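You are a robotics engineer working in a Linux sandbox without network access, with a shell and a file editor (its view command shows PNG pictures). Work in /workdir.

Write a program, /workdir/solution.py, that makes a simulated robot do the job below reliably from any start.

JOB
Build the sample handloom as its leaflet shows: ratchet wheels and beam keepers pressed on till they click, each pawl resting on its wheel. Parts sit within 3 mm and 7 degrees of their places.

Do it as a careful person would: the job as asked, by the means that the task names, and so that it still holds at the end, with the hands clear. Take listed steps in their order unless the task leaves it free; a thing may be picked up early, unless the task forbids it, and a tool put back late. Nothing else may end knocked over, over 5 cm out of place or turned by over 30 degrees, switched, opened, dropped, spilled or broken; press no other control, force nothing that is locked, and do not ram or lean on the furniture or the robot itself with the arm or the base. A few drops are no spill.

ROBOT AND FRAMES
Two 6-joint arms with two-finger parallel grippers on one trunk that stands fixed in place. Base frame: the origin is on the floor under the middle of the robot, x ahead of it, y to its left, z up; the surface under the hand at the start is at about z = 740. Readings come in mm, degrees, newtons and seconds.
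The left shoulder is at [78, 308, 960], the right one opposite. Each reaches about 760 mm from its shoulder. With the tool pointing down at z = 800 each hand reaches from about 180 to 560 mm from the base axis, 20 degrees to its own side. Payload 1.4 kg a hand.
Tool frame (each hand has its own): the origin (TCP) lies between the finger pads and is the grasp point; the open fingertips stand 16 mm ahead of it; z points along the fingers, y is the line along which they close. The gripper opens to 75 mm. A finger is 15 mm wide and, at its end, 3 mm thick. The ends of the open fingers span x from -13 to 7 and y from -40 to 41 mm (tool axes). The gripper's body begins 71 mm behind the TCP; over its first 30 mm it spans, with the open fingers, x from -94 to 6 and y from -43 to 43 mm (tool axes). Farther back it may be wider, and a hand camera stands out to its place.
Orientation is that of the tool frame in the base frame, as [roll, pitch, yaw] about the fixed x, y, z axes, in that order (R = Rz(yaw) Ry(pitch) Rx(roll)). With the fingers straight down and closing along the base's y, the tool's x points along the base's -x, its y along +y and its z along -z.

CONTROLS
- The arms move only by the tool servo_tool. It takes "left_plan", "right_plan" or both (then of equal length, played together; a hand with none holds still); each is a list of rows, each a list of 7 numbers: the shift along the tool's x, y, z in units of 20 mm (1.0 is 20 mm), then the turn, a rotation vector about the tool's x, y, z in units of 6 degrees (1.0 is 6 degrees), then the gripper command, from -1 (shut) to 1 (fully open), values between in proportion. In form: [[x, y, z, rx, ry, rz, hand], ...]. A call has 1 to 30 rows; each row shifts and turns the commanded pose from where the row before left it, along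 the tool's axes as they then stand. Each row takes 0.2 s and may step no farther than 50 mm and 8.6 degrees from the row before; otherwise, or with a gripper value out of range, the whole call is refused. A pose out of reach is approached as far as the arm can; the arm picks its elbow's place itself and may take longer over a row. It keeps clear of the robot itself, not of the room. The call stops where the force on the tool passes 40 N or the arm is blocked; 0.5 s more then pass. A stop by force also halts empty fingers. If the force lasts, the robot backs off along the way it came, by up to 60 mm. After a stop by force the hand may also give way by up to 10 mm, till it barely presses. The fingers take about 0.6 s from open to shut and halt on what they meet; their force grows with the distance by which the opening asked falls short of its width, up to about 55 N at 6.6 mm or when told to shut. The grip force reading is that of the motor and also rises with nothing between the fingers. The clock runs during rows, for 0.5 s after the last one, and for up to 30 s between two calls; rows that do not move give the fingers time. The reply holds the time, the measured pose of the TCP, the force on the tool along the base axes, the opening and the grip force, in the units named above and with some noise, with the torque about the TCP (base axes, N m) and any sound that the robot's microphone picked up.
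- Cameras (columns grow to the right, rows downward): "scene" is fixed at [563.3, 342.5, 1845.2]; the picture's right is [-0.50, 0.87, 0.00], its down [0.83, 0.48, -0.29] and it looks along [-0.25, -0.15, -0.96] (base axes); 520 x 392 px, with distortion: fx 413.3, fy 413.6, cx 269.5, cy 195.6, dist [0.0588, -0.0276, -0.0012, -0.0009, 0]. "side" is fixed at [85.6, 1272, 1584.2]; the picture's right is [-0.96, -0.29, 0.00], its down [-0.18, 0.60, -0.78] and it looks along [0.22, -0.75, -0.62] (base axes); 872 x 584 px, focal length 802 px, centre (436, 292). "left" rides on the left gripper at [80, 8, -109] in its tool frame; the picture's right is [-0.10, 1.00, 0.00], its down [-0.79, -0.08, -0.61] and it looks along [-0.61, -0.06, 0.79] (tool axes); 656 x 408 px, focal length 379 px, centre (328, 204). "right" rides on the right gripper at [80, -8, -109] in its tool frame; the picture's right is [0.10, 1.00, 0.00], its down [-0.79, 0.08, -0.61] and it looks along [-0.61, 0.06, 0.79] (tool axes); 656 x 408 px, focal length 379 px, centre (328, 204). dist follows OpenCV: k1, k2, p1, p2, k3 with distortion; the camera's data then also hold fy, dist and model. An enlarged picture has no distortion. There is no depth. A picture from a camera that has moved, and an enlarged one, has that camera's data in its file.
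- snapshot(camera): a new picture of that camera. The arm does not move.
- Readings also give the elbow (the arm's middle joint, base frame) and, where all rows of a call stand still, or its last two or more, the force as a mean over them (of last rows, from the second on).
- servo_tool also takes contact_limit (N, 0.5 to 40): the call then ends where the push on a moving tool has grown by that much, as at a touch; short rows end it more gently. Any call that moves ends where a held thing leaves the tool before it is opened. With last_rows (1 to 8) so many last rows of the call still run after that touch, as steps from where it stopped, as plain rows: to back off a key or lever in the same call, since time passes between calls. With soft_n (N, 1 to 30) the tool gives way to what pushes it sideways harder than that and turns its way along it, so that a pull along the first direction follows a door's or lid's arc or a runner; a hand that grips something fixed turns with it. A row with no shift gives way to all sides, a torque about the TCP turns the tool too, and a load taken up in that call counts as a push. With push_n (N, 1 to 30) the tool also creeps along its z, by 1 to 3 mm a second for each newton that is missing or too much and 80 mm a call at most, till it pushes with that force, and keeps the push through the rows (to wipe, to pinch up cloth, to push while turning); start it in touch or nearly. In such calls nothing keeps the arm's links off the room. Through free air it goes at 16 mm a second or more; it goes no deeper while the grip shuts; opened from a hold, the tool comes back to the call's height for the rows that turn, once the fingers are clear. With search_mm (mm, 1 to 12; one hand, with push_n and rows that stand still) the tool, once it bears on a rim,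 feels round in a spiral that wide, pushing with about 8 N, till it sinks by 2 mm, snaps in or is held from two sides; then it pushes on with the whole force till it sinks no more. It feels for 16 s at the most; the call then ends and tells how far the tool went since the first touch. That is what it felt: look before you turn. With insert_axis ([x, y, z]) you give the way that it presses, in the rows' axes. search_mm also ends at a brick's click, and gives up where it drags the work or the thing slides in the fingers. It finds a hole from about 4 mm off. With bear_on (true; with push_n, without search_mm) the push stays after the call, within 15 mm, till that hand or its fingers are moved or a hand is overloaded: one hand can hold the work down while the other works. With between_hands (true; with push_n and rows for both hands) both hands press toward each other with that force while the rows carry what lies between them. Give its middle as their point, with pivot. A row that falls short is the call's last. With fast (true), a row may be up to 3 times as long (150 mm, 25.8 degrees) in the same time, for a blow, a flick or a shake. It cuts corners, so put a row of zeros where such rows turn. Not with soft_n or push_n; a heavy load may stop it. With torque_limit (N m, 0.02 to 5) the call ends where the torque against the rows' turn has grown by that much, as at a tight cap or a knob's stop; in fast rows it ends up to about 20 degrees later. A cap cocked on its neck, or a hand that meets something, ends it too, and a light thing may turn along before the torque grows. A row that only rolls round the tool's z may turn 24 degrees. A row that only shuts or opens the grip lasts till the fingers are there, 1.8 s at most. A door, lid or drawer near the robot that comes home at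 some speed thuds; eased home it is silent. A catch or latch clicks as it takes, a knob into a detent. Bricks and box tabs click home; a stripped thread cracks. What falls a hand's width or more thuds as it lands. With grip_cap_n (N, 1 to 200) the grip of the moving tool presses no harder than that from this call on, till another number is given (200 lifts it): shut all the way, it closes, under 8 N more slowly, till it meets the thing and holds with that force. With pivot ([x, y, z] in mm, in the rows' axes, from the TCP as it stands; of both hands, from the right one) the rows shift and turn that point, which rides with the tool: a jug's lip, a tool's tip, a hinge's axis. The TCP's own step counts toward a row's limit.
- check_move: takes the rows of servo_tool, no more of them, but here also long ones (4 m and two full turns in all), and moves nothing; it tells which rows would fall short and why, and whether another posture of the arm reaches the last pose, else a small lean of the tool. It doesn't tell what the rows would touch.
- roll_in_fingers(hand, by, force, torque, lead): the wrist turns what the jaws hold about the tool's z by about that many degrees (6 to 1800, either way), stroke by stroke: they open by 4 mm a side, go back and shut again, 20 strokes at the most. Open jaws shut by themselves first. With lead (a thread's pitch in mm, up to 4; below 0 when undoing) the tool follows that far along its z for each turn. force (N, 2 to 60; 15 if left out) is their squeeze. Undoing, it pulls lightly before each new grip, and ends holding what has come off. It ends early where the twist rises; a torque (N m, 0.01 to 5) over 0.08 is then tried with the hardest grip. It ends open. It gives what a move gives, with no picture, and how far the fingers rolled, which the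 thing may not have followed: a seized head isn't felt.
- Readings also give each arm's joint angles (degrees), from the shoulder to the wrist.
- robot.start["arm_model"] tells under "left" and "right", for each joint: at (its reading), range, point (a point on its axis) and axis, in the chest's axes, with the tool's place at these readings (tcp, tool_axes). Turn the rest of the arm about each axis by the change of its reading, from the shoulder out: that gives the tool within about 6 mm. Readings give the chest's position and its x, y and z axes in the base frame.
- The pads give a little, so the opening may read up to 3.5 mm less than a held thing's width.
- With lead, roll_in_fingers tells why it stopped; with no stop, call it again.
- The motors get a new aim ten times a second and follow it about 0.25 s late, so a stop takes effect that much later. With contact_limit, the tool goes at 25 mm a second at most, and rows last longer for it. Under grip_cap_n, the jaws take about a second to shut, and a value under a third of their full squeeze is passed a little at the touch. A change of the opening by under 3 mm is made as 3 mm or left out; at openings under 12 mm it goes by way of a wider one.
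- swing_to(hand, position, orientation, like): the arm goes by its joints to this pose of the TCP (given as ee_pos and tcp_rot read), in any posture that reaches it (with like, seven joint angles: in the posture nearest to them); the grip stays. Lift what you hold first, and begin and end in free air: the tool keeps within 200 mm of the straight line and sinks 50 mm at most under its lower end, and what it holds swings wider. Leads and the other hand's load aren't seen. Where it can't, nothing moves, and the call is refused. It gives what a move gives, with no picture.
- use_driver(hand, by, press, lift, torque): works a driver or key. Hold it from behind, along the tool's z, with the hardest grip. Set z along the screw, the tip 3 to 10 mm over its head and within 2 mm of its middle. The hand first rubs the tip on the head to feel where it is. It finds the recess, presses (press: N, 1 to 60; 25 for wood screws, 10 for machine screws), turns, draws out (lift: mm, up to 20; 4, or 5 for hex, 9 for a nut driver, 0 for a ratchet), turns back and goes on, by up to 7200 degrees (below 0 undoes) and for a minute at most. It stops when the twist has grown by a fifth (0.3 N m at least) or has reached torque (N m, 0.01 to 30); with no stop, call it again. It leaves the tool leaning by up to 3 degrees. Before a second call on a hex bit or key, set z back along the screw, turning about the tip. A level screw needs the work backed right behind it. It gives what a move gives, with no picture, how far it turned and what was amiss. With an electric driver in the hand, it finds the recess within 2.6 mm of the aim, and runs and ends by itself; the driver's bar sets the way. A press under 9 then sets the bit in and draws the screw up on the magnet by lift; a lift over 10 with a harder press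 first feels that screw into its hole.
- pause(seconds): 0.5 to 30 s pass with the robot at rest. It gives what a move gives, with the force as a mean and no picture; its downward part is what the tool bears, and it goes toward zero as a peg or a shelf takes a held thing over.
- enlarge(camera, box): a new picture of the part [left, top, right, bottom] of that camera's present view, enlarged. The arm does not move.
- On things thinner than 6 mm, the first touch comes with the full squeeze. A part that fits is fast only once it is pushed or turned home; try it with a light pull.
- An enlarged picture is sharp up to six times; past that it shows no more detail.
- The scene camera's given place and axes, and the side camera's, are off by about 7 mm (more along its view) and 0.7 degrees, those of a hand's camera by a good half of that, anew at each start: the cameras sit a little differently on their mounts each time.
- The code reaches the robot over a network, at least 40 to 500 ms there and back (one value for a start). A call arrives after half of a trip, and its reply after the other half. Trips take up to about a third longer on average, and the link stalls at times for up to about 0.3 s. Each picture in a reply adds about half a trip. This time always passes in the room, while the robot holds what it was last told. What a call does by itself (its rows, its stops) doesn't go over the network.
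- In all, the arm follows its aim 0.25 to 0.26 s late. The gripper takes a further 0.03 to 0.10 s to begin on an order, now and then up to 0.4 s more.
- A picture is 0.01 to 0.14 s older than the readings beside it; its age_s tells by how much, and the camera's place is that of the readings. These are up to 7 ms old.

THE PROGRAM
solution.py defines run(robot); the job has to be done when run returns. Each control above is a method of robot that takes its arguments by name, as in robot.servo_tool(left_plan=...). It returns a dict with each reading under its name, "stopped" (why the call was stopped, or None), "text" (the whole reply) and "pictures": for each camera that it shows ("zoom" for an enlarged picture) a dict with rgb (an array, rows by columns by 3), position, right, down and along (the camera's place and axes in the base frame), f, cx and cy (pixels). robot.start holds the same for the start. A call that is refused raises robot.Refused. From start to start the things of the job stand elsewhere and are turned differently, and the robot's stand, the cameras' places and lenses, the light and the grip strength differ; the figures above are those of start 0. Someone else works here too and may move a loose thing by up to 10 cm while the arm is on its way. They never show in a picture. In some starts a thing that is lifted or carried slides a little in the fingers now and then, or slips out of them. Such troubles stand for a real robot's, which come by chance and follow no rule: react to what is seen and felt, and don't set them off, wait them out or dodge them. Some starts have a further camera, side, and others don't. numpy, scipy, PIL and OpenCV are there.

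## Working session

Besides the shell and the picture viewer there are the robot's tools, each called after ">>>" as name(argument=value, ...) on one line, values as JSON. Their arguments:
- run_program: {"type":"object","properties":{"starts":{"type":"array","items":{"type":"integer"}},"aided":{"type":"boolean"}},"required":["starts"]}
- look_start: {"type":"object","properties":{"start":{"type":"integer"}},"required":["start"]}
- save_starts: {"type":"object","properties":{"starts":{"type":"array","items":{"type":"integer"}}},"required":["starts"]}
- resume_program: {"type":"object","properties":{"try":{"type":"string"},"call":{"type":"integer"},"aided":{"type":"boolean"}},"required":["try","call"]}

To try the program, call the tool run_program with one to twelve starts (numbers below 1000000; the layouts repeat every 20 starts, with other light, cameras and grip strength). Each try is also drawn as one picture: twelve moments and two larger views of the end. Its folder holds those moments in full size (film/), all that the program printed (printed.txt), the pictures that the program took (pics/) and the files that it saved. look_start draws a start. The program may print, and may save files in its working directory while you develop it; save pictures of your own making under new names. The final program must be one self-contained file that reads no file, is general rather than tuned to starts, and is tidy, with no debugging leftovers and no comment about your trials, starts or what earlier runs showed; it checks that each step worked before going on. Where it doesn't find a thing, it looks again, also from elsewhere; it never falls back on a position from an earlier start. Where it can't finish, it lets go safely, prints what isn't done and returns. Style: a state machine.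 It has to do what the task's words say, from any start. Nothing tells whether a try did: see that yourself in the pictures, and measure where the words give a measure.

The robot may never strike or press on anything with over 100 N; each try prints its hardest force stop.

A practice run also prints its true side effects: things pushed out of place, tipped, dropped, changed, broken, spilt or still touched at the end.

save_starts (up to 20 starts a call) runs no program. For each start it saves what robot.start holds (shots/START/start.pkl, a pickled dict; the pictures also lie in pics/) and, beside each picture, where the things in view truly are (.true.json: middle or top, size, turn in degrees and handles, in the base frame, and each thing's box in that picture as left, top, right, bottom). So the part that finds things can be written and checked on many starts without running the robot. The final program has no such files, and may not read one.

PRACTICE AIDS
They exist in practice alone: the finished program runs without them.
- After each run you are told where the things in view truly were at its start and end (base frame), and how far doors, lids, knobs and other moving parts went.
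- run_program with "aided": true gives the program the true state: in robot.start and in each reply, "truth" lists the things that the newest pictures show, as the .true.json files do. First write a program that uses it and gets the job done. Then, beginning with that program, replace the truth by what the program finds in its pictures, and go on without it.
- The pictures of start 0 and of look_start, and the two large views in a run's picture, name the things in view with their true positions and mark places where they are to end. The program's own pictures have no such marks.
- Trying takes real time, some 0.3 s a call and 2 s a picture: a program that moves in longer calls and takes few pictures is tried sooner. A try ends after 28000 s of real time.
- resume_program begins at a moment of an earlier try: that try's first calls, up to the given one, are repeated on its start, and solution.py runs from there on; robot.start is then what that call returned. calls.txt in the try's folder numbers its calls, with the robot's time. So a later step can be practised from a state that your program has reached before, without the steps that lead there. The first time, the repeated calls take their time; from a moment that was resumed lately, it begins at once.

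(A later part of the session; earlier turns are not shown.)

```bash
cd /workdir && cat src/f_loom.py
```

```text
# ---------------------------------------------------------------- the loom

U, V = 0, 1


class Fitting:
    """How a kind of part goes home, along way in the base's frame. U and V are the two directions across that way.

    The part leads with a point nose mm ahead of its origin. rims tells with how many mm to go it can land on
    something, and in which directions it is then to be swept. In each direction it comes leaning by slant degrees
    and aside mm from its middle, and its guides may give way by give mm. For the last short mm there is no room
    for the fingers to open, and it may be let go with enough mm to go."""

    def __init__(self, nose, rims, slant, aside, give=(0, 0), way=-Z, short=0.0, enough=2.5, clicks=False):
        self.nose, self.rims, self.way, self.short, self.enough, self.clicks = nose, rims, way, short, enough, clicks
        self.slant, self.aside, self.give = (np.array(pair, float) for pair in (slant, aside, give))
        self.levels = np.array([max((left for left, axes in rims.items() if axis in axes), default=0) for axis in (U, V)])
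        self.entry = max(rims) + 2


FITTINGS = {
    'side': Fitting(0, {14: (V, U), 7: (U,)}, (1, 12), (3, 4), (4, 0)),
    'post': Fitting(0, {17: (V, U)}, (8, 8), (4, 4)),
    'rail': Fitting(-18, {36: (V,), 18: (U,)}, (12, 0), (3.5, 0), (0, 4)),
    'beam': Fitting(0, {41: (V,), 30: (U,)}, (0, 0), (0, 0), (0, 3), enough=12),
    'wheel': Fitting(7, {17: (V,)}, (0, -12), (0, 3), way=Y, short=9, clicks=True),
    'keeper': Fitting(17, {17: (U,), 7: (V,)}, (12, 0), (4, 0), enough=4, clicks=True),
    'pawl': Fitting(5, {16: (V,)}, (0, -12), (0, 3), way=Y, short=7),
    'heddle': Fitting(0, {74: (U,), 67: (U, V)}, (10, 3.5), (3.5, 3), (4, 4)),
    'shuttle': Fitting(5, {8: (U,)}, (8, 0), (4, 0), (2, 4)),
}


# How loosely the parts sit in the loom: sigmas of their shift in mm and their turn in degrees, in the base's axes.
PLAY = {'side': ((0.3, 0.4, 0), (1.5, 0, 0)), 'post': ((0.3, 0.3, 0), (0.8, 0.8, 0)), 'rail': ((0.4, 0.8, 0), 0),
        'beam': ((0.3, 1.8, 0), 0), 'wheel': ((0, 2, 0), (0, 6, 0)), 'keeper': ((0, 1, 0), 0),
        'pawl': ((0, 1.5, 0), (0, 3, 0)), 'heddle': ((1, 1, 0), 0), 'shuttle': ((1, 1, 0), 0)}


class Place:
    """Where a part belongs, in the base's frame. It is put in at T, from where it settles at home."""

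    def __init__(self, kind, home, T=None):
        self.kind, self.home, self.fitting = kind, home, FITTINGS[kind.split()[-1]]
        self.T = home if T is None else T
        self.settling = home @ inv(self.T)
        self.part, self.done, self.fast, self.pressed = None, False, False, False

    def holds(self, T):
        """Tells whether the part, at the pose T in the base's frame, sits here."""
        shape, off = SHAPES[self.kind], inv(self.home) @ T
        near = np.linalg.norm(apply(off, shape.middle) - shape.middle) < 3.5 and shape.depth(apply(off, shape.corners)).max() < 5.5
        return near and min(apart(off, alike)[1] for alike in kind_of(self.kind).alike) < 30


def pawl_place(s):
    """A pawl goes on raised over its wheel, and with its hub ahead, since a finger is in the way of its tip."""
    return Place('pawl', flat(s * 42, -100, 69.5, 90 - 90 * s) @ spun(X, 90) @ spun(Z, -3),
                 flat(s * 42, -99, 69.5, 90 - 93 * s) @ spun(X, 90) @ spun(Z, 5))


def leaflet_steps():
    return [
        [Place('plain side', flat(0, 85, -14)), Place('pinned side', flat(0, -85, -14))],
        [Place('post', flat(0, 64, -17, 180)), Place('post', flat(0, -64, -17))]
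        + mirrored(lambda s: Place('rail', flat(s * 128, 0, 30, 90))),
        [Place('cloth beam', flat(-85, 0, 40.6, 90)), Place('warp beam', flat(85, 0, 40.6, 90))],
        mirrored(lambda s: Place('wheel', pose((s * 85, -100, 40.6)) @ spun(X, 90)))
        + [Place('keeper', flat(s * 85, t * 85, 66)) for t in (-1, 1) for s in (-1, 1)],
        mirrored(pawl_place) + [Place('heddle', flat(0, 0, 23, 90)), Place('shuttle', flat(-35, 0, 88, 90))]]


class Hold:
    """A family of grips: the fingertips at one of the tips, closing along across, and pointing along towards
    after a lean about across. They open by gap a side, and only a hold that fits is used to put a part in."""

    def __init__(self, tips, across, towards, width, leans=range(-60, 61, 10), gap=7.0, fits=True, cost=0.0):
        self.width, self.gap, self.fits = width, gap, fits
        self.tools, self.costs = [], []
        for (rank, tip), lean, y in itertools.product(enumerate(tips), leans, (across, -across)):
            z = turn(across, lean) @ towards
            self.tools.append(pose(tip - TIP[2] * z, np.column_stack([np.cross(y, z), y, z])))
            self.costs.append(cost + 0.3 * rank + (lean / 70) ** 2)


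class Kind:
    """The grips of a kind of part as tool poses in its frame, and the turns that leave it as it was."""

    def __init__(self, name, holds, alike):
        self.shape, self.holds, self.alike = SHAPES[name], holds, np.array(alike)
        rows = [(T, cost, h.width, h.gap, h.fits) for h in holds for T, cost in zip(h.tools, h.costs)]
        tools, costs, widths, gaps, fits = (np.array(column) for column in zip(*rows))
        alone = Obstacles([Thing(name, self.shape, pose())])
        free = (alone.room(hand_pieces(tools, widths + 2 * gaps)) > 1.5) & (self.shape.depth(apply(tools, [LENS])[:, 0]) > 30)
        self.tools = (self.alike[:, None] @ tools[free]).reshape(-1, 4, 4)
        self.costs, self.widths, self.gaps, self.fits = (np.tile(a[free], len(alike)) for a in (costs, widths, gaps, fits))
        self.openings = self.widths + 2 * self.gaps


@functools.cache
def kind_of(name):
    same, half_turn = [pose()], [pose(), spun(Z, 180)]
    if name == 'base':
        return Kind(name, [Hold([(x, 98.25, -10) for x in (0, 50, -50, 100, -100)], Y, -Z, 13.5, (-20, 0, 20), 4.0)], half_turn)
    if name.endswith('side'):
        fallen = mirrored(lambda s: Hold([(x, 3 * s, 73) for x in (-107, 107)], X, s * Y, 30.8, (-20, 0, 20), 3.5, False))
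        return Kind(name, [Hold([(0, 0, 77), (12, 0, 77), (-12, 0, 77)], Y, -Z, 12)] + fallen, same)
    if name.endswith('beam'):
        tips = [(x, 0, -7) for x in (0, 20, -20, 40, -40)]
        return Kind(name, [Hold(tips, Y, -Z, 34 if name == 'cloth beam' else 40, range(-60, 61, 15), gap=5.0)],
                    [spun(X, a) for a in range(0, 360, 20)])
    if name == 'rail':
        return Kind(name, [Hold([(x, 0, 24) for x in (0, 25, -25)], Y, -Z, 10),
                           Hold([(x, 2.5, 22) for x in (55, -55)], Z, Y, 44, (-30, 0, 30), 5.0, False)], half_turn)
    if name == 'post':
        return Kind(name, [Hold([(0, 0, 88), (0, 0, 96)], X, -Z, 24),
                           Hold([(0, 0, 40)], X, -Z, 24, (-90, -70, 70, 90), fits=False),
                           Hold([(0, 0, 30)], Y, -Z, 20, (-90, -70, 70, 90), fits=False)], same)
    if name == 'heddle':
        return Kind(name, [Hold([(x, 0, 72) for x in (0, 25, -25)], Y, -Z, 10)], half_turn)
    if name == 'shuttle':
        return Kind(name, [Hold([(x, 0, -4) for x in (0, 20, -20, 40, -40)], Y, -Z, 27, gap=5.0),
                           Hold([(x, 0, 0) for x in (75, -75)], Z, Y, 10, (-30, 0, 30), fits=False)],
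                    half_turn + [T @ spun(X, 180) for T in half_turn])
    if name == 'keeper':
        wide = range(-90, 91, 15)
        return Kind(name, [Hold([(0, 0, 2.5), (0, 0, 5), (8, 0, 4), (11, 0, 4)], Y, -Z, 15, wide, gap=5.0),
                           Hold([(0, 0, 2.5), (0, 0, 5), (0, 3, 6), (0, -3, 6)], X, -Z, 30, wide, gap=4.0, cost=0.3),
                           Hold([(0, y, -10) for y in (3, -3)], X, -Z, 12, range(90, 271, 30), 5.0, False),
                           Hold([(0, 0, -8)], Y, -Z, 12, range(90, 271, 30), 5.0, False),
                           Hold([(x, y, -2.5) for x in (-3, 0, 3) for y in (-3, 1)], Z, -Y, 29, range(-90, 91, 10), 4.0, False)], half_turn)
    if name == 'wheel':
        return Kind(name, [Hold([(0, 0, -4)], Y, -Z, 44, (-40, -20, 0, 20, 40), gap=5.0, fits=False),
                           Hold([(10, 0, 0)], Z, -X, 14, (-7.5, 0, 7.5), gap=4.0)],
                    [spun(Z, a) @ spun(X, b) for a in np.arange(0, 360, 22.5) for b in (0, 180)])
    return Kind(name, [Hold([(0, 0, -2.5)], Y, -Z, 18, (-40, -20, 0, 20, 40), gap=5.0, fits=False),
                       Hold([(34, -3, 0)], Z, -Y, 10, gap=4.0)], [pose(), spun(X, 180)])


# More places to grip a part that has fallen: the way across, the width, and the values of x, y and z between the pads.
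FALLEN = {
    'side': [(X, 30.8, (-107, 107), (0,), (70, 75)), (X, 53.4, (-118.3, 118.3), (0,), (63, 72)),
             (Y, 12, range(-105, 106, 35), (0,), (25, 50))],
    'rail': [(Y, 10, (0, 30, 60), (0,), (22,)), (Y, 10, (85,), (0,), (31,)), (Z, 44, (0, 25, 48, 68, 97.5), (0,), (22,))],
    'post': [(X, 24, (0,), (0,), range(11, 101, 11)), (Y, 20, (0,), (0,), (11, 21, 31))],
    'heddle': [(Y, 10, (0, 25, 50), (0,), (10, 80)), (Y, 10, (54,), (0,), (30, 45, 60))],
    'shuttle': [(Y, 21.6, (68, 88), (0,), (0,)), (Z, 10, (68, 88), (0,), (0,))],
}


@functools.cache
def fallen_kind_of(name):
    kind = kind_of(name)
    holds = [Hold([point + 2.5 * towards], across, towards, width, range(-40, 41, 10), 3.0, False,
                  2 + np.linalg.norm(point - kind.shape.middle) / 60)
             for across, width, *values in FALLEN[name.split()[-1]] for point in itertools.product(*values)
             for towards in (s * np.roll(across, k) for s in (-1, 1) for k in (1, 2))]
    return Kind(name, kind.holds + holds, kind.alike)


def upright(up):
    return Rotation.align_vectors([Z], [unit(up)])[0].as_matrix()


def lying(shape, R):
    return pose(-(shape.corners @ R[2]).min() * Z, R)


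def rests_of(name):
    """The poses in which a part can lie on the level z = 0; in the first it is safe to put it down."""
    ups = {'post': (Z, X, -X, Y, -Y), 'keeper': (Z, Y, -Z, (0.88, 0, 0.47)), 'rail': (Z, Y), 'heddle': (Z, Y),
           'plain side': (Z, Y, -Y), 'pinned side': (Z, -Y, (0, 0.97, 0.23)), 'pawl': (Z, (-0.08, 1, 0)),
           'wheel': (Z, X)}.get(name, [Z])
    return [lying(SHAPES[name], upright(up)) for up in ups]


def attitudes(name, tilted):
    """The ways in which a part may lie turned: at rest on a level, or leaning on something as well."""
    shape, rests = SHAPES[name], [T[:3, :3] for T in rests_of(name)]
    if tilted:
        ups = [turn(Z, 137.5 * k) @ turn(Y, math.degrees(math.acos(1 - (k + 0.5) / 20))) @ Z for k in range(40)]
        rests += [upright(up / np.maximum(shape.high - shape.low, 40) ** 0.75) for up in ups]
    return np.vstack([turns(Z, np.arange(0, 360, np.clip(400 / shape.reach, 4, 12))) @ R for R in rests])


class Leg:
    """One hand's share in moving a part: its grip, the part's pose at the end, and what happens there."""

    PLACE, PASS, PUT_DOWN, PUT_BACK = 'place', 'pass', 'put down', 'put back'

    def __init__(self, arm, tool, width, gap, fits, end=None, ending=None):
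        self.arm, self.tool, self.width, self.gap, self.fits = arm, tool, width, gap, fits
        self.opening, self.end, self.ending = width + 2 * gap, end, ending

    def until(self, end, ending):
        return Leg(self.arm, self.tool, self.width, self.gap, self.fits, end, ending)


class Planner:
    """Finds the legs that take a part to its place: directly, from hand to hand, or by way of a put-down."""

    BACK, LIFT, STAND_OFF = 45.0, 45.0, 20.0
    PASSING, RESTING, FREEING = 5.0, 7.0, 50.0
    CHOICE, kind_of = 25, staticmethod(kind_of)

    def __init__(self, arms, things, part, place, base, leeway=0.0, whim=0):
        """The fingers may brush things by leeway mm. After setbacks, a whim above 0 makes it try other grips."""
        self.arms, self.part, self.kind, self.leeway = arms, part, self.kind_of(part.name), leeway
        self.costs = self.kind.costs + np.random.default_rng(whim).uniform(0, min(whim, 3), len(self.kind.costs))
        self.things = [t for t in things if t is not part]
        way, short = base[:3, :3] @ place.fitting.way, place.fitting.short
        self.goals = base @ place.T @ self.kind.alike
        self.short, self.out = -way * short, -way * (place.fitting.entry + self.STAND_OFF - short)
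        fits, count = self.kind.fits, len(self.kind.tools)
        self.last_costs = {arm: np.full(count, np.inf) for arm in arms}
        self.last_ends = {arm: np.zeros((count, 4, 4)) for arm in arms}
        for arm in arms:
            self.last_costs[arm][fits], self.last_ends[arm][fits] = self.placing(
                arm, self.kind.tools[fits], self.kind.openings[fits])

    def lifting(self, arm, tools, openings, most=150):
        return working(arm, self.things, tools, openings, self.LIFT * Z, self.leeway, most)

    def picking(self, arm, T, costs=0.0):
        """For each grip, the cost of picking the part up from the pose T, on top of the given costs."""
        costs, kind = costs + self.costs, self.kind
        ks = np.isfinite(costs)
        costs[ks] += self.lifting(arm, T @ kind.tools[ks], kind.openings[ks], 12 * self.CHOICE)
        return costs

    def placing(self, arm, tools, openings):
        """For each of some grips: the cost of putting the part in with it, and the part's pose then."""
        every = (shifted(self.goals, self.short) @ tools[:, None]).reshape(-1, 4, 4)
        _, first, back = np.unique((every.reshape(-1, 16) @ np.sqrt(np.arange(16))).round(4), True, True)
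        cost = working(arm, self.things, every[first], np.repeat(openings, len(self.goals))[first], self.out, self.leeway)
        cost = cost[back].reshape(len(tools), -1)
        return cost.min(1), self.goals[cost.argmin(1)]

    def leg(self, arm, k):
        kind = self.kind
        return Leg(arm, kind.tools[k], kind.widths[k], kind.gaps[k], kind.fits[k], self.last_ends[arm][k], Leg.PLACE)

    def plan(self, held=None):
        """The cost and the legs, beginning with the leg held if the part is in a hand already."""
        if held:
            cost, end = self.placing(held.arm, held.tool[None], np.array([held.opening]))
            firsts, plans = [(0.0, held)], [(cost[0] if held.fits else np.inf, [held.until(end[0], Leg.PLACE)])]
        else:
            firsts, plans = [], []
            for arm in self.arms:
                costs = self.picking(arm, self.part.T)
                firsts += [(costs[k], self.leg(arm, k)) for k in np.argsort(costs)[:self.CHOICE] if np.isfinite(costs[k])]
                costs = costs + self.last_costs[arm]
                plans.append((costs.min(), [self.leg(arm, costs.argmin())]))
        placeable = any(np.isfinite(costs).any() for costs in self.last_costs.values())
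        for planning in (self.passing, self.resting, self.freeing) if placeable else ():
            plans += planning(firsts, min(cost for cost, _ in plans))
        cost, legs = min(plans, key=lambda plan: plan[0])
        return cost, legs if np.isfinite(cost) else []

    def passing(self, firsts, limit):
        pairs, plans = [], []
        for cost, leg in firsts:
            taker = next(a for a in self.arms if a is not leg.arm)
            costs = cost + self.PASSING + self.costs + self.last_costs[taker]
            ks = np.argsort(costs)[:min(200, (costs < limit).sum())]
            if len(ks):
                costs = costs[ks] + cramped(self.between_hands(leg, ks) - 1, self.leeway / 2)
                pairs += [(costs[i], leg, self.leg(taker, ks[i])) for i in np.argsort(costs)[:5]]
        for cost, giving, taking in sorted(pairs, key=lambda pair: pair[0])[:40]:
            if cost + 0.5 < limit:
                effort, end = self.meeting(giving, taking)
                plans.append((cost + effort, [giving.until(end, Leg.PASS), taking]))
                limit = min(limit, cost + effort)
        return plans

    def between_hands(self, leg, ks):
        """The room between the hand of a leg and hands with the grips ks, either of them open."""
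        kind, rooms = self.kind, []
        for mine, theirs in ((leg.width, kind.openings), (leg.opening, kind.widths)):
            hand = [Thing('hand', shape, T[0]) for shape, T in hand_pieces(leg.tool[None], mine)]
            rooms.append(Obstacles(hand).room(hand_pieces(kind.tools[ks], theirs[ks]), 8.0))
        return np.minimum(*rooms)

    def meeting(self, giving, taking):
        """The cost of the best pose at which to pass the part on, and that pose."""
        poses = meeting_poses()
        qs = [[leg.arm.joints(poses @ leg.tool @ pose(-back * Z)) for back in (0, self.BACK)] for leg in (giving, taking)]
        cost = sum(strain(q) + (q[:, 3:] ** 2).sum(1) / 12000 for pair in qs for q in pair) / 2
        for k in np.argsort(cost)[:min(8, np.isfinite(cost).sum())]:
            giver, taker = giving.arm.body(qs[0][0][k], giving.opening), taking.arm.pieces(qs[1][0][k], taking.opening)
            rooms = [Obstacles(giver).room(taker[4:]), Obstacles(giver[4:]).room(taker[:4]),
                     Mover(giving.arm, self.things, giving.opening, self.part, inv(giving.tool)).room([qs[0][0][k]]),
                     Mover(taking.arm, self.things, taking.opening).room([qs[1][0][k]])]
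            if min(rooms) > 12:
                return cost[k], poses[k]
        return np.inf, None

    def spots(self, rest, count):
        """Poses in which the part can be left on a tray or on the base, lying as it does in the pose rest."""
        rng, shape = np.random.default_rng(0), self.kind.shape
        floors = [t.T @ pose(rng.uniform(t.shape.low, t.shape.high) * (1, 1, 0) + FLOORS[t.name] * Z)
                  for t in self.things if t.name in FLOORS for _ in range(count)]
        spots = np.array([T @ spun(Z, rng.uniform(0, 360)) @ rest @ self.kind.alike[rng.integers(len(self.kind.alike))]
                          for T in floors])
        under = apply(spots, shape.corners[np.argsort(shape.corners[:, 0])[::1 + len(shape.corners) // 16]])
        under[:, :, 2] = under[:, :, 2].min(1, keepdims=True) - 3
        borne = [t.shape.depth(apply(inv(t.T), under.reshape(-1, 3))) < 0 for t in self.things if t.name in FLOORS]
        free = Obstacles(self.things).room([(shape, shifted(spots, 8 * Z))], 8.0) > 7.5
        return spots[free & np.any(borne, 0).reshape(len(spots), -1).all(1)]

    def resting(self, firsts, limit):
        if not firsts or limit < self.RESTING + 2:
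            return []
        spots, plans = self.spots(rests_of(self.part.name)[0], 500), []
        if not len(spots):
            return []

        def rough(arm, tools, costs):
            at = (spots[:, None] @ tools).reshape(-1, 4, 4)
            return (strain(arm.joints(at)) + 2.5 * (1 + at[:, 2, 2])).reshape(len(spots), -1).T + costs[:, None]
        lasts = {arm: np.argsort(costs + self.costs)[:60] for arm, costs in self.last_costs.items()}
        putting = np.vstack([rough(leg.arm, leg.tool[None], np.array([cost])) for cost, leg in firsts])
        taking = np.vstack([rough(arm, self.kind.tools[ks], self.last_costs[arm][ks]) for arm, ks in lasts.items()])
        total = putting.min(0) + taking.min(0)
        for k in np.argsort(total)[:min(10, np.isfinite(total).sum())]:
            options = [firsts[i] for i in np.argsort(putting[:, k])[:3]]
            costs = [cost + self.lifting(leg.arm, (spots[k] @ leg.tool)[None], np.array([leg.opening]))[0] for cost, leg in options]
            cost = min(costs) + min(self.picking(arm, spots[k], self.last_costs[arm]).min() for arm in self.arms)
            plans.append((cost + self.RESTING, [options[np.argmin(costs)][1].until(spots[k], Leg.PUT_DOWN)]))
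        return plans

    def freeing(self, firsts, limit):
        """As a last resort the part is only put down where there are more ways to take it."""
        plans = []
        for rest in rests_of(self.part.name) if np.isinf(limit) else []:
            spots = self.spots(rest, 200)
            for cost, leg in sorted(firsts, key=lambda first: first[0])[:3]:
                costs = cost + self.lifting(leg.arm, spots @ leg.tool, np.full(len(spots), leg.opening))
                for k in np.argsort(costs)[:min(3, np.isfinite(costs).sum())]:
                    ways = sum(np.isfinite(self.picking(arm, spots[k])).sum() for arm in self.arms)
                    plans.append((self.FREEING + costs[k] + 200 / (ways + 1), [leg.until(spots[k], Leg.PUT_DOWN)]))
            if plans:
                break
        return plans

    def returning(self, held, rest):
        """The leg by which a part in a hand is put back at the pose rest, or else wherever that can be done."""
        cost = self.lifting(held.arm, (rest @ held.tool)[None], np.array([held.opening]))[0]
        plans = [(cost, [held.until(rest, Leg.PUT_DOWN)]), *self.freeing([(0.0, held)], cost)]
        return held.until(min(plans, key=lambda plan: plan[0])[1][0].end, Leg.PUT_BACK)


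class Salvager(Planner):
    """Plans for a fallen part, with more grips. The other hand may hold it till the first one has taken it anew."""

    CHOICE, kind_of = 70, staticmethod(fallen_kind_of)

    def freeing(self, firsts, limit):
        plans, every = [], np.arange(len(self.costs))
        for cost, first in sorted(firsts, key=lambda first: first[0])[:24:8] if np.isinf(limit) else []:
            helper, lasts = next(a for a in self.arms if a is not first.arm), self.costs + self.last_costs[first.arm]
            last = self.leg(first.arm, lasts.argmin())
            costs = cost + lasts.min() + self.costs + sum(cramped(self.between_hands(leg, every) - 1) for leg in (first, last))
            for k in np.argsort(costs)[:min(12, np.isfinite(costs).sum())]:
                helping = self.leg(helper, k)
                effort, end = self.meeting(first, helping)
                if np.isfinite(effort):
                    plans.append((costs[k] + effort + self.meeting(helping, last)[0], [first.until(end, Leg.PASS), helping]))
        return plans + super().freeing(firsts, min([limit, *(cost for cost, _ in plans)]))


def working(arm, things, tools, openings, away, leeway=0.0, most=150):
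    """What it costs to work at each of some tool poses, to come along the fingers and to leave by away."""
    qs = [arm.joints(T) for T in (tools, tools @ pose(-Planner.BACK * Z), shifted(tools, away))]
    cost = sum(strain(q) for q in qs) / 3 + 2.5 * (1 + tools[:, 2, 2])
    rows = np.argsort(cost)[:min(most, np.isfinite(cost).sum())]
    total = np.full(len(cost), np.inf)
    if len(rows):
        room = Mover(arm, things, np.tile(openings[rows], 3)).room(np.vstack([q[rows] for q in qs]), 8.0)
        total[rows] = cost[rows] + cramped(room.reshape(3, -1).min(0), leeway)
    return total


def cramped(room, leeway=0.0):
    """What it costs to work with so little room. At a price, up to leeway mm of the least room may be lacking."""
    lack = np.maximum(0.8 - room, 0)
    return np.where(lack <= leeway, 4 / (room + lack) - 0.5 + 14 * lack / max(leeway, 1), np.inf)


@functools.cache
def meeting_poses(count=5000):
    poses = np.tile(np.eye(4), (count, 1, 1))
    poses[:, :3, :3] = Rotation.random(count, 0).as_matrix()
    poses[:, :3, 3] = np.random.default_rng(0).uniform((330, -90, 930), (470, 90, 1020), (count, 3))
    return poses
```

```bash
cd /workdir && sed -n 1,400p src/h_build.py
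```

```text
# ---------------------------------------------------------------- putting a part in

class Insertion:
    """Leads the part in an arm's hand to its seat. Places are told as U, V and the way left to go.

    The arm is too soft to hit a narrow guide at once. So the part lands leaning and a little aside, with its low
    edge over the opening, and is swept across under a light press till that edge meets the guide's wall."""

    LIGHT, FIRM, PUSH = 3.5, 8.0, 4.5
    HOVER, ASTRAY, SPRING, ATTEMPTS = 8.0, 8.0, 2.5, 8

    def __init__(self, world, arm, fitting, seat):
        self.world, self.arm, self.fitting, self.seat, self.part = world, arm, fitting, seat, arm.load
        self.nose = fitting.nose * fitting.way @ seat[:3, :3]
        self.guides = [t for t, T in world.built.items() if gaps(self.part.shape, t.shape, (inv(T) @ seat)[None])[0] < 1.5]
        self.signs, self.steep, self.leaning, self.shift = np.ones(2), 1.0, np.zeros(2, bool), np.zeros(3)
        self.leans = []

    @property
    def seated(self):
        return shifted(self.world.base.T @ self.seat, self.shift)

    @property
    def frame(self):
        way = self.fitting.way
        return pose(apply(self.seated, self.nose), self.world.base.T[:3, :3] @ np.column_stack([X, np.cross(X, way), -way]))

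    @property
    def spot(self):
        return -self.fitting.aside * self.signs * self.leaning

    def tool(self, across, left):
        """The tool's pose for the part at a place, with its present lean."""
        u, v = np.radians(self.fitting.slant * self.signs * self.leaning * self.steep)
        return self.frame @ pose((*across, left), rot((-v, u, 0))) @ inv(self.frame) @ self.seated @ inv(self.arm.grip)

    def where(self, tool=None):
        return apply(inv(self.frame) @ (self.arm.tool if tool is None else tool) @ self.arm.grip, self.nose)

    def compliance(self):
        axes = self.frame[:3, :3]
        return axes.T @ self.arm.compliance(apply(self.frame, self.where())) @ axes

    def lead(self, across, left):
        self.arm.slide(self.tool(across, left), step=2.5)

    def bear(self, press, push=(0, 0), across=None):
        """Presses the part along its way and pushes it across, in newtons."""
        at = self.where()
        across = np.clip(at[:2] if across is None else across, -self.ASTRAY - 2, self.ASTRAY + 2)
        self.arm.bear(self.tool(across, max(at[2], -5)), [(apply(self.frame, at), self.frame[:3, :3] @ (*push, -press))])

    def choose_leans(self):
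        """Keeps the ways of leaning the part, as signs and steepness, the roomiest first. Tells the arm's postures in them."""
        fitting, mover, options = self.fitting, self.world.mover(self.arm), []
        home, self.leaning = self.arm.joints(self.tool((0, 0), fitting.short), 15.0), np.ones(2, bool)
        for steep, *signs in itertools.product((1.0, 0.5), *[(-1, 1) if slant > 0 else (-1,) for slant in fitting.slant]):
            self.signs, self.steep = np.array(signs), steep
            qs = self.arm.joints(np.array([self.tool(self.spot * share, fitting.entry + 5) for share in (0, 1)]))
            if np.isfinite(strain(qs)).all():
                options.append(((strain(qs) + cramped(mover.room(qs, 8.0) + 3)).sum() - 7 * steep, signs, steep, qs[1]))
        if not options:
            raise Setback('there is no room to lean the part')
        options = [option for option in sorted(options) if option[0] <= min(options)[0] + 3]
        self.leans = [(np.array(signs), steep) for _, signs, steep, _ in options]
        return [q for *_, q in options + [(home,)] if np.isfinite(q).all()]

    def measure(self, rock=0.0):
        """Looks how the part and its guides stand to each other."""
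        world, mouth = self.world, apply(self.frame, (0, 0, self.fitting.entry))
        fit = world.look(self.arm, starts=32, close=self.part, slack=2.5, rock=rock)
        if fit.support[self.part] < 0.55 and not fit.hides(self.part):
            fit = world.look(self.arm, starts=96, close=self.part, slack=7.0, rock=rock)
        if max(fit.shares(self.part, 30).values(), default=1) < 0.5:
            raise Setback(f'the {self.part.name} is not in the fingers as it was')
        if fit.share([world.base, *world.built]) < 0.45:
            raise Setback('the loom is not where it was')
        shifts = [apply(t.T @ inv(world.base.T @ world.built[t]), mouth) - mouth for t in self.guides]
        self.shift = np.mean(shifts or [np.zeros(3)], 0)

    def hover(self):
        """Brings the part before its guide as the cameras see it."""
        self.leaning, left = np.ones(2, bool), self.fitting.entry + self.HOVER
        self.arm.settle(self.tool(self.spot, left + 3), 2.0)
        self.measure()
        self.arm.settle(self.tool(self.spot, left), 1.5)

    def descend(self, press, free=False):
        """Moves the part on till it stalls under a press, and tells how far it has to go.

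        While it is free it is steered. Against a stop, that would drag it sideways, so there it is pressed."""
        fitting, at, aim = self.fitting, self.where(), self.where(self.arm.aimed)
        start, least, across, left, stalls = at[2], at[2], aim[:2], aim[2], 0
        while at[2] > -3 and stalls < 2:
            self.leaning &= at[2] > fitting.levels - 4
            if free:
                across = self.spot + np.clip(across + 0.6 * (self.spot - at[:2]) - self.spot, -3, 3)
                left -= np.clip(min(abs(left - level) for level in (*fitting.rims, fitting.short)) / 2, 2.5, 12)
                self.lead(across, left)
                at = self.where()
                free = at[2] - left < (3 if at[2] < fitting.entry + 2 else 6)
            else:
                if at[2] < start - 5:
                    press = self.FIRM if at[2] < min(fitting.rims) - 4 else self.LIGHT
                self.bear(press)
                at = self.where()
                across, left, free = at[:2], at[2] - 0.5, at[2] < least - self.SPRING
                stalls = 0 if at[2] < least - 0.8 else stalls + 1
            least = min(least, at[2])
        return at[2]

    def land(self, rim, across):
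        """Lifts the part off a rim, and sets it down again at a place."""
        at, aim = self.where(), across
        top = max(at[2], rim) + 4
        self.lead(at[:2], top)
        for left in top - 1.5 * np.arange(4):
            self.lead(aim, left)
            aim = aim + np.clip(0.6 * (across - self.where()[:2]), -1.2, 1.2)

    def sweep(self, axis, sign, beyond):
        """Pushes the part across till it sinks or stays at least so far beyond its middle, and sets it upright."""
        way, softness, give = np.eye(2)[axis] * sign, self.compliance()[axis, axis], self.fitting.give[axis]
        start, trail = self.where(), [-np.inf] * 2
        for offset in np.arange(1, 16) * max(3.5, 0.5 * softness):
            self.bear(self.LIGHT, offset / softness * way, start[:2])
            at = self.where()
            trail.append(at[:2] @ way)
            stays = trail[-1] > beyond + give and trail[-1] - trail[-3] < 1.0
            hard = offset - (trail[-1] - start[:2] @ way) > self.PUSH * softness
            if at[2] < start[2] - 3.5 or stays or hard or trail[-1] > self.ASTRAY + give - 3:
                break
        self.bear(self.LIGHT + 1.5, 0.8 * way)
        self.leaning[axis] = False
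        self.bear(self.LIGHT + 1.5, 0.8 * way)

    def sweeps(self, rim, axes):
        """Sweeps the part to and fro on a rim. After each sweep it yields how far the part has to go."""
        for k, ((sign, beyond), axis) in enumerate(itertools.product(((1, 0.5), (-1, -1), (1, 2.5)), axes)):
            at, caught = self.where(), (np.arange(2) != axis) & (rim < max(self.fitting.rims))
            self.leaning[list(axes[axes.index(axis):])] = sign > 0 and at[2] > rim - 2.5
            across = np.where(caught, -0.5, 1) * self.spot
            if self.leaning[axis] and (at[axis] * self.signs[axis] > 2 if k else np.abs(at[:2] - across).max() > 3):
                self.land(rim, across)
                self.bear(self.LIGHT)
            self.sweep(axis, sign * self.signs[axis], beyond)
            yield self.descend(self.FIRM)

    def pecks(self, rim, axes):
        """Where a part cannot lean, it is set down again and again: in the middle, and a little to either side."""
        astray = abs(self.where()[axes[0]]) > 1.8
        for step in (0, 1.6, -3.2, 4.8, -6.4, 4.0, -1.6)[0 if astray else 1:]:
            self.shift = self.shift + step * self.frame[:3, axes[0]]
            self.land(rim, self.spot)
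            yield self.descend(self.LIGHT, free=True)

    def attempt(self):
        """Lands the part and works it over each rim that stops it. Tells whether it got home."""
        fitting = self.fitting
        remedies = {rim: (self.sweeps if fitting.slant[axes[0]] else self.pecks)(rim, axes) for rim, axes in fitting.rims.items()}
        self.hover()
        left = self.descend(self.LIGHT, free=True)
        while left > fitting.enough:
            rim = min(remedies, key=lambda level: abs(level - left))
            if left > rim + 9 or np.abs(self.where()[:2]).max() > 2 * self.ASTRAY:
                return False
            left = next(remedies[rim], np.inf)
        return (np.abs(self.where()[:2]) < self.ASTRAY + fitting.give).all()

    def back_off(self):
        self.bear(0)
        self.lead(self.where()[:2], self.fitting.entry + self.HOVER)

    def go_home(self):
        for self.signs, self.steep in itertools.islice(itertools.cycle(self.leans), self.ATTEMPTS):
            if self.attempt():
                return True
            self.back_off()
        return False

    def ease(self):
        """Takes the strain off the arm, so that it does not spring when the fingers open."""
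        self.leaning[:] = False
        self.bear(2, across=self.where()[:2] * (self.fitting.give == 0))


class Threading(Insertion):
    """Leads a wheel or a pawl onto its pin, till the inner finger meets the loom.

    Under the lightest push the loom's frame rocks away by ROCK mm or LEAN degrees, so only the cameras tell how far
    the part is on."""

    ROCK, LEAN, PUSH, SPRING = 7.0, 3.8, 7.5, 4.5

    def bear(self, press, push=(0, 0), across=None):
        """The part is held to its line, since friction would carry the loose beam along with it."""
        super().bear(press, push, self.spot if across is None else across)

    def attempt(self):
        self.hover()
        self.shift = self.shift - self.ROCK * self.frame[:3, 2]
        self.descend(self.LIGHT, free=True)
        self.measure(self.LEAN)
        at = self.where()
        if np.abs(at[:2]).max() > self.ASTRAY or at[2] < -self.ASTRAY:
            return False
        if at[2] > self.fitting.short:
            self.sweep(V, self.signs[V], 0.5)
        self.leaning[:] = False
        for press in (3, 4, 5, 6, 7):
            self.bear(press)
        self.measure(self.LEAN)
        at = self.where()
        return -self.ASTRAY < at[2] < self.fitting.short and np.linalg.norm(at[:2]) < self.ASTRAY

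    def ease(self):
        self.bear(0)


class Laying(Insertion):
    """Lays the shuttle or a keeper into its notches. Nothing guides it along V, so it is set right by sight."""

    def bear(self, press, push=(0, 0), across=None):
        super().bear(press, push, ((self.where() if across is None else across)[U], 0))

    def pecks(self, rim, axes):
        """A part that stalls in its notch may have turned in the fingers, so it is looked at first."""
        self.bear(0)
        self.measure()
        yield self.descend(self.FIRM)
        yield from super().pecks(rim, axes)

    def attempt(self):
        """A part that sticks in its notch stays there, since it would pull the loom's side up with it."""
        if super().attempt():
            return True
        self.bear(0)
        at = self.where()
        self.lead(at[:2], at[2] + 4.5)
        return self.where()[2] < at[2] + 1.8 and at[2] < self.fitting.entry - 7

    def ease(self):
        self.leaning[:] = False
        self.bear(0)
        for _ in range(0 if self.arm.clicked else 3):
            self.arm.settle(self.tool((0, 0), 4), 1.5, tries=1)
            self.measure()
            self.arm.settle(self.tool((0, 0), 3.5), 1.0, tries=2)
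            self.lead(self.where(self.arm.aimed)[:2], -1.0)
            if abs(self.where()[V]) < 1.6:
                break


class Press:
    """Presses a keeper home with the tips of the shut fingers. Points and turns are in the base's frame."""

    OPENING, MOST = 0.0, 27

    def __init__(self, world, seat):
        self.world, self.foothold, options = world, self.aim_at(seat), []
        for self.arm, self.R in itertools.product(world.arms, self.stances()):
            tool = self.tool(self.foothold, self.OPENING)
            qs = self.arm.joints(np.array([shifted(tool, 8 * Z), tool @ pose(-Planner.BACK * Z)]))
            if np.isfinite(strain(qs)).all():
                aims = np.array([self.arm.strained(tool, self.pushes(tool, force)) for force in (0, self.MOST)])
                cost = strain(np.clip([*qs, aims[1]], LOWEST + 1, HIGHEST - 1)).mean() + np.abs(aims[1] - qs[0]).max() / 8
                options.append((cost + 8 * (1 + self.R[2, 2]), self.arm, self.R, qs, aims))
        options = [(cost + cramped(min(*Mover(arm, world.things, self.OPENING).room(qs, 8.0),
                                       *Mover.guard(arm, aims, self.OPENING) + 8), 2.0), arm, R)
                   for cost, arm, R, qs, aims in sorted(options, key=lambda option: option[0])[:60]]
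        cost, self.arm, self.R = min(options, key=lambda option: option[0], default=(np.inf, None, None))
        if not np.isfinite(cost):
            raise Setback('there is no room to press the part home')

    @staticmethod
    def aim_at(seat):
        return seat[:3, 3] + 13 * Z

    @staticmethod
    def stances():
        return [turn(Y, a) @ turn(X, b) @ turn(Z, yaw) @ DOWN
                for a in range(-40, 41, 20) for b in range(-40, 41, 20) for yaw in range(0, 360, 45)]

    def tip(self, opening):
        """The point of the tool that bears down."""
        return TIP - np.clip(60 * self.R[2] * (1, 1, 0), (-5.5, -2, 0), (5.5, 2, 0))

    def tool(self, point, opening):
        return self.world.base.T @ pose(point - self.R @ self.tip(opening), self.R)

    def pushes(self, tool, force):
        return [(apply(tool, self.tip(self.arm.opening)), -force * Z)]

    def where(self):
        return apply(inv(self.world.base.T) @ self.arm.tool, self.tip(self.arm.opening))

    def anchor(self):
        return np.r_[self.foothold[:2], self.where()[2]]

    def bear(self, force):
        tool = self.tool(np.minimum(self.anchor(), self.foothold + (np.inf, np.inf, 15)), self.arm.opening)
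        self.arm.bear(tool, self.pushes(tool, force))

    def land(self):
        arm, world = self.arm, self.world
        world.park(world.other(arm))
        arm.jaws(self.OPENING)
        world.reach(arm, self.tool(self.foothold, self.OPENING) @ pose(-30 * Z))
        world.look(arm, starts=24)
        arm.settle(self.tool(self.foothold + 8 * Z, self.OPENING))
        arm.slide(self.tool(self.foothold - 3 * Z, self.OPENING), step=2.0)

    def step(self, force):
        """Presses with a force, and tells whether the fingers are still where they belong."""
        self.bear(force)
        return self.where()[2] > self.foothold[2] - 14

    def leave(self):
        self.arm.slide(self.arm.aimed @ pose(-Planner.BACK * Z), step=5.0)

    def run(self):
        """Presses ever harder till the part clicks, and tells whether it did."""
        self.land()
        self.arm.clicked = False
        for force in range(3, self.MOST + 1, 2):
            if not self.step(force) or self.arm.clicked:
                break
        for force in np.arange(force - 6, -6, -6).clip(0):
            self.bear(force)
        self.leave()
        return self.arm.clicked


class Clamp(Press):
    """Presses a wheel home: one fingertip leans on the beam's core, and the other one squeezes the wheel on.

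    The beam lies loose, so it is that fingertip's friction that holds it against the push, and its load keeps the
    loom from sliding."""

    OPENING = 62.0

    @staticmethod
    def aim_at(seat):
        return np.array([seat[0, 3], -65, 55.6])

    @staticmethod
    def stances():
        return [turn(Y, lean) @ turn(X, 11) @ turn(Z, yaw) @ DOWN for lean in range(-40, 41, 10) for yaw in (0, 180)]

    def tip(self, opening):
        return TIP + np.sign(self.R[1, 1]) * opening / 2 * Y

    def pushes(self, tool, force):
        inner = self.tip(self.arm.opening)
        return [(apply(tool, inner), -(force + 7) * Z), (apply(tool, inner * (1, -1, 1)), force * self.world.base.T[:3, 1])]

    def anchor(self):
        return np.r_[self.foothold[0], self.where()[1:]]

    def land(self):
        super().land()
        for opening in (54, 47, 42):
            self.bear(0)
            self.arm.jaws(opening)

    def step(self, force):
        self.bear(force)
        self.arm.jaws(0, squeeze=2 + 0.7 * force)
        return self.arm.opening > 24

    def leave(self):
        """Opened wide, the inner finger would push the beam out of the wheel again."""
        self.arm.jaws(self.arm.opening + 3, squeeze=3)
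        super().leave()


def haul(world, goal):
    """Draws the base along the table to about a pose, by one of its ledges."""
    base, kind = world.base, kind_of('base')
    things = [t for t in world.things if t is not base]
    costs = np.array([kind.costs + sum(working(arm, things, T @ kind.tools, kind.openings, Planner.LIFT * Z) for T in (base.T, goal))
                      for arm in world.arms])
    if not np.isfinite(costs.min()):
        raise Setback('there is no way to take hold of the base')
    side, k = np.unravel_index(costs.argmin(), costs.shape)
    arm, tool, opening = world.arms[side], kind.tools[k], kind.openings[k]
    world.reach(arm, base.T @ tool @ pose(-Planner.BACK * Z))
    world.look(arm, starts=24)
    if not arm.seize(base.T @ tool, opening, kind.widths[k]):
        raise Setback('the fingers missed the base')
    grip, way, pull = inv(arm.tool) @ base.T, unit(goal[:3, 3] - base.T[:3, 3]), 1
    for T in line(arm.tool, goal @ inv(grip), 10.0):
        for pull in range(pull, 11):
            arm.bear(T, [(T[:3, 3], pull * way + 1.5 * Z)])
            if (T[:3, 3] - arm.tool[:3, 3]) @ way < 4:
                break
    arm.relax()
    moved = arm.tool @ grip
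    base.T = flat(*moved[:2, 3], base.T[2, 3], heading(moved))
    arm.let_go(opening)
```

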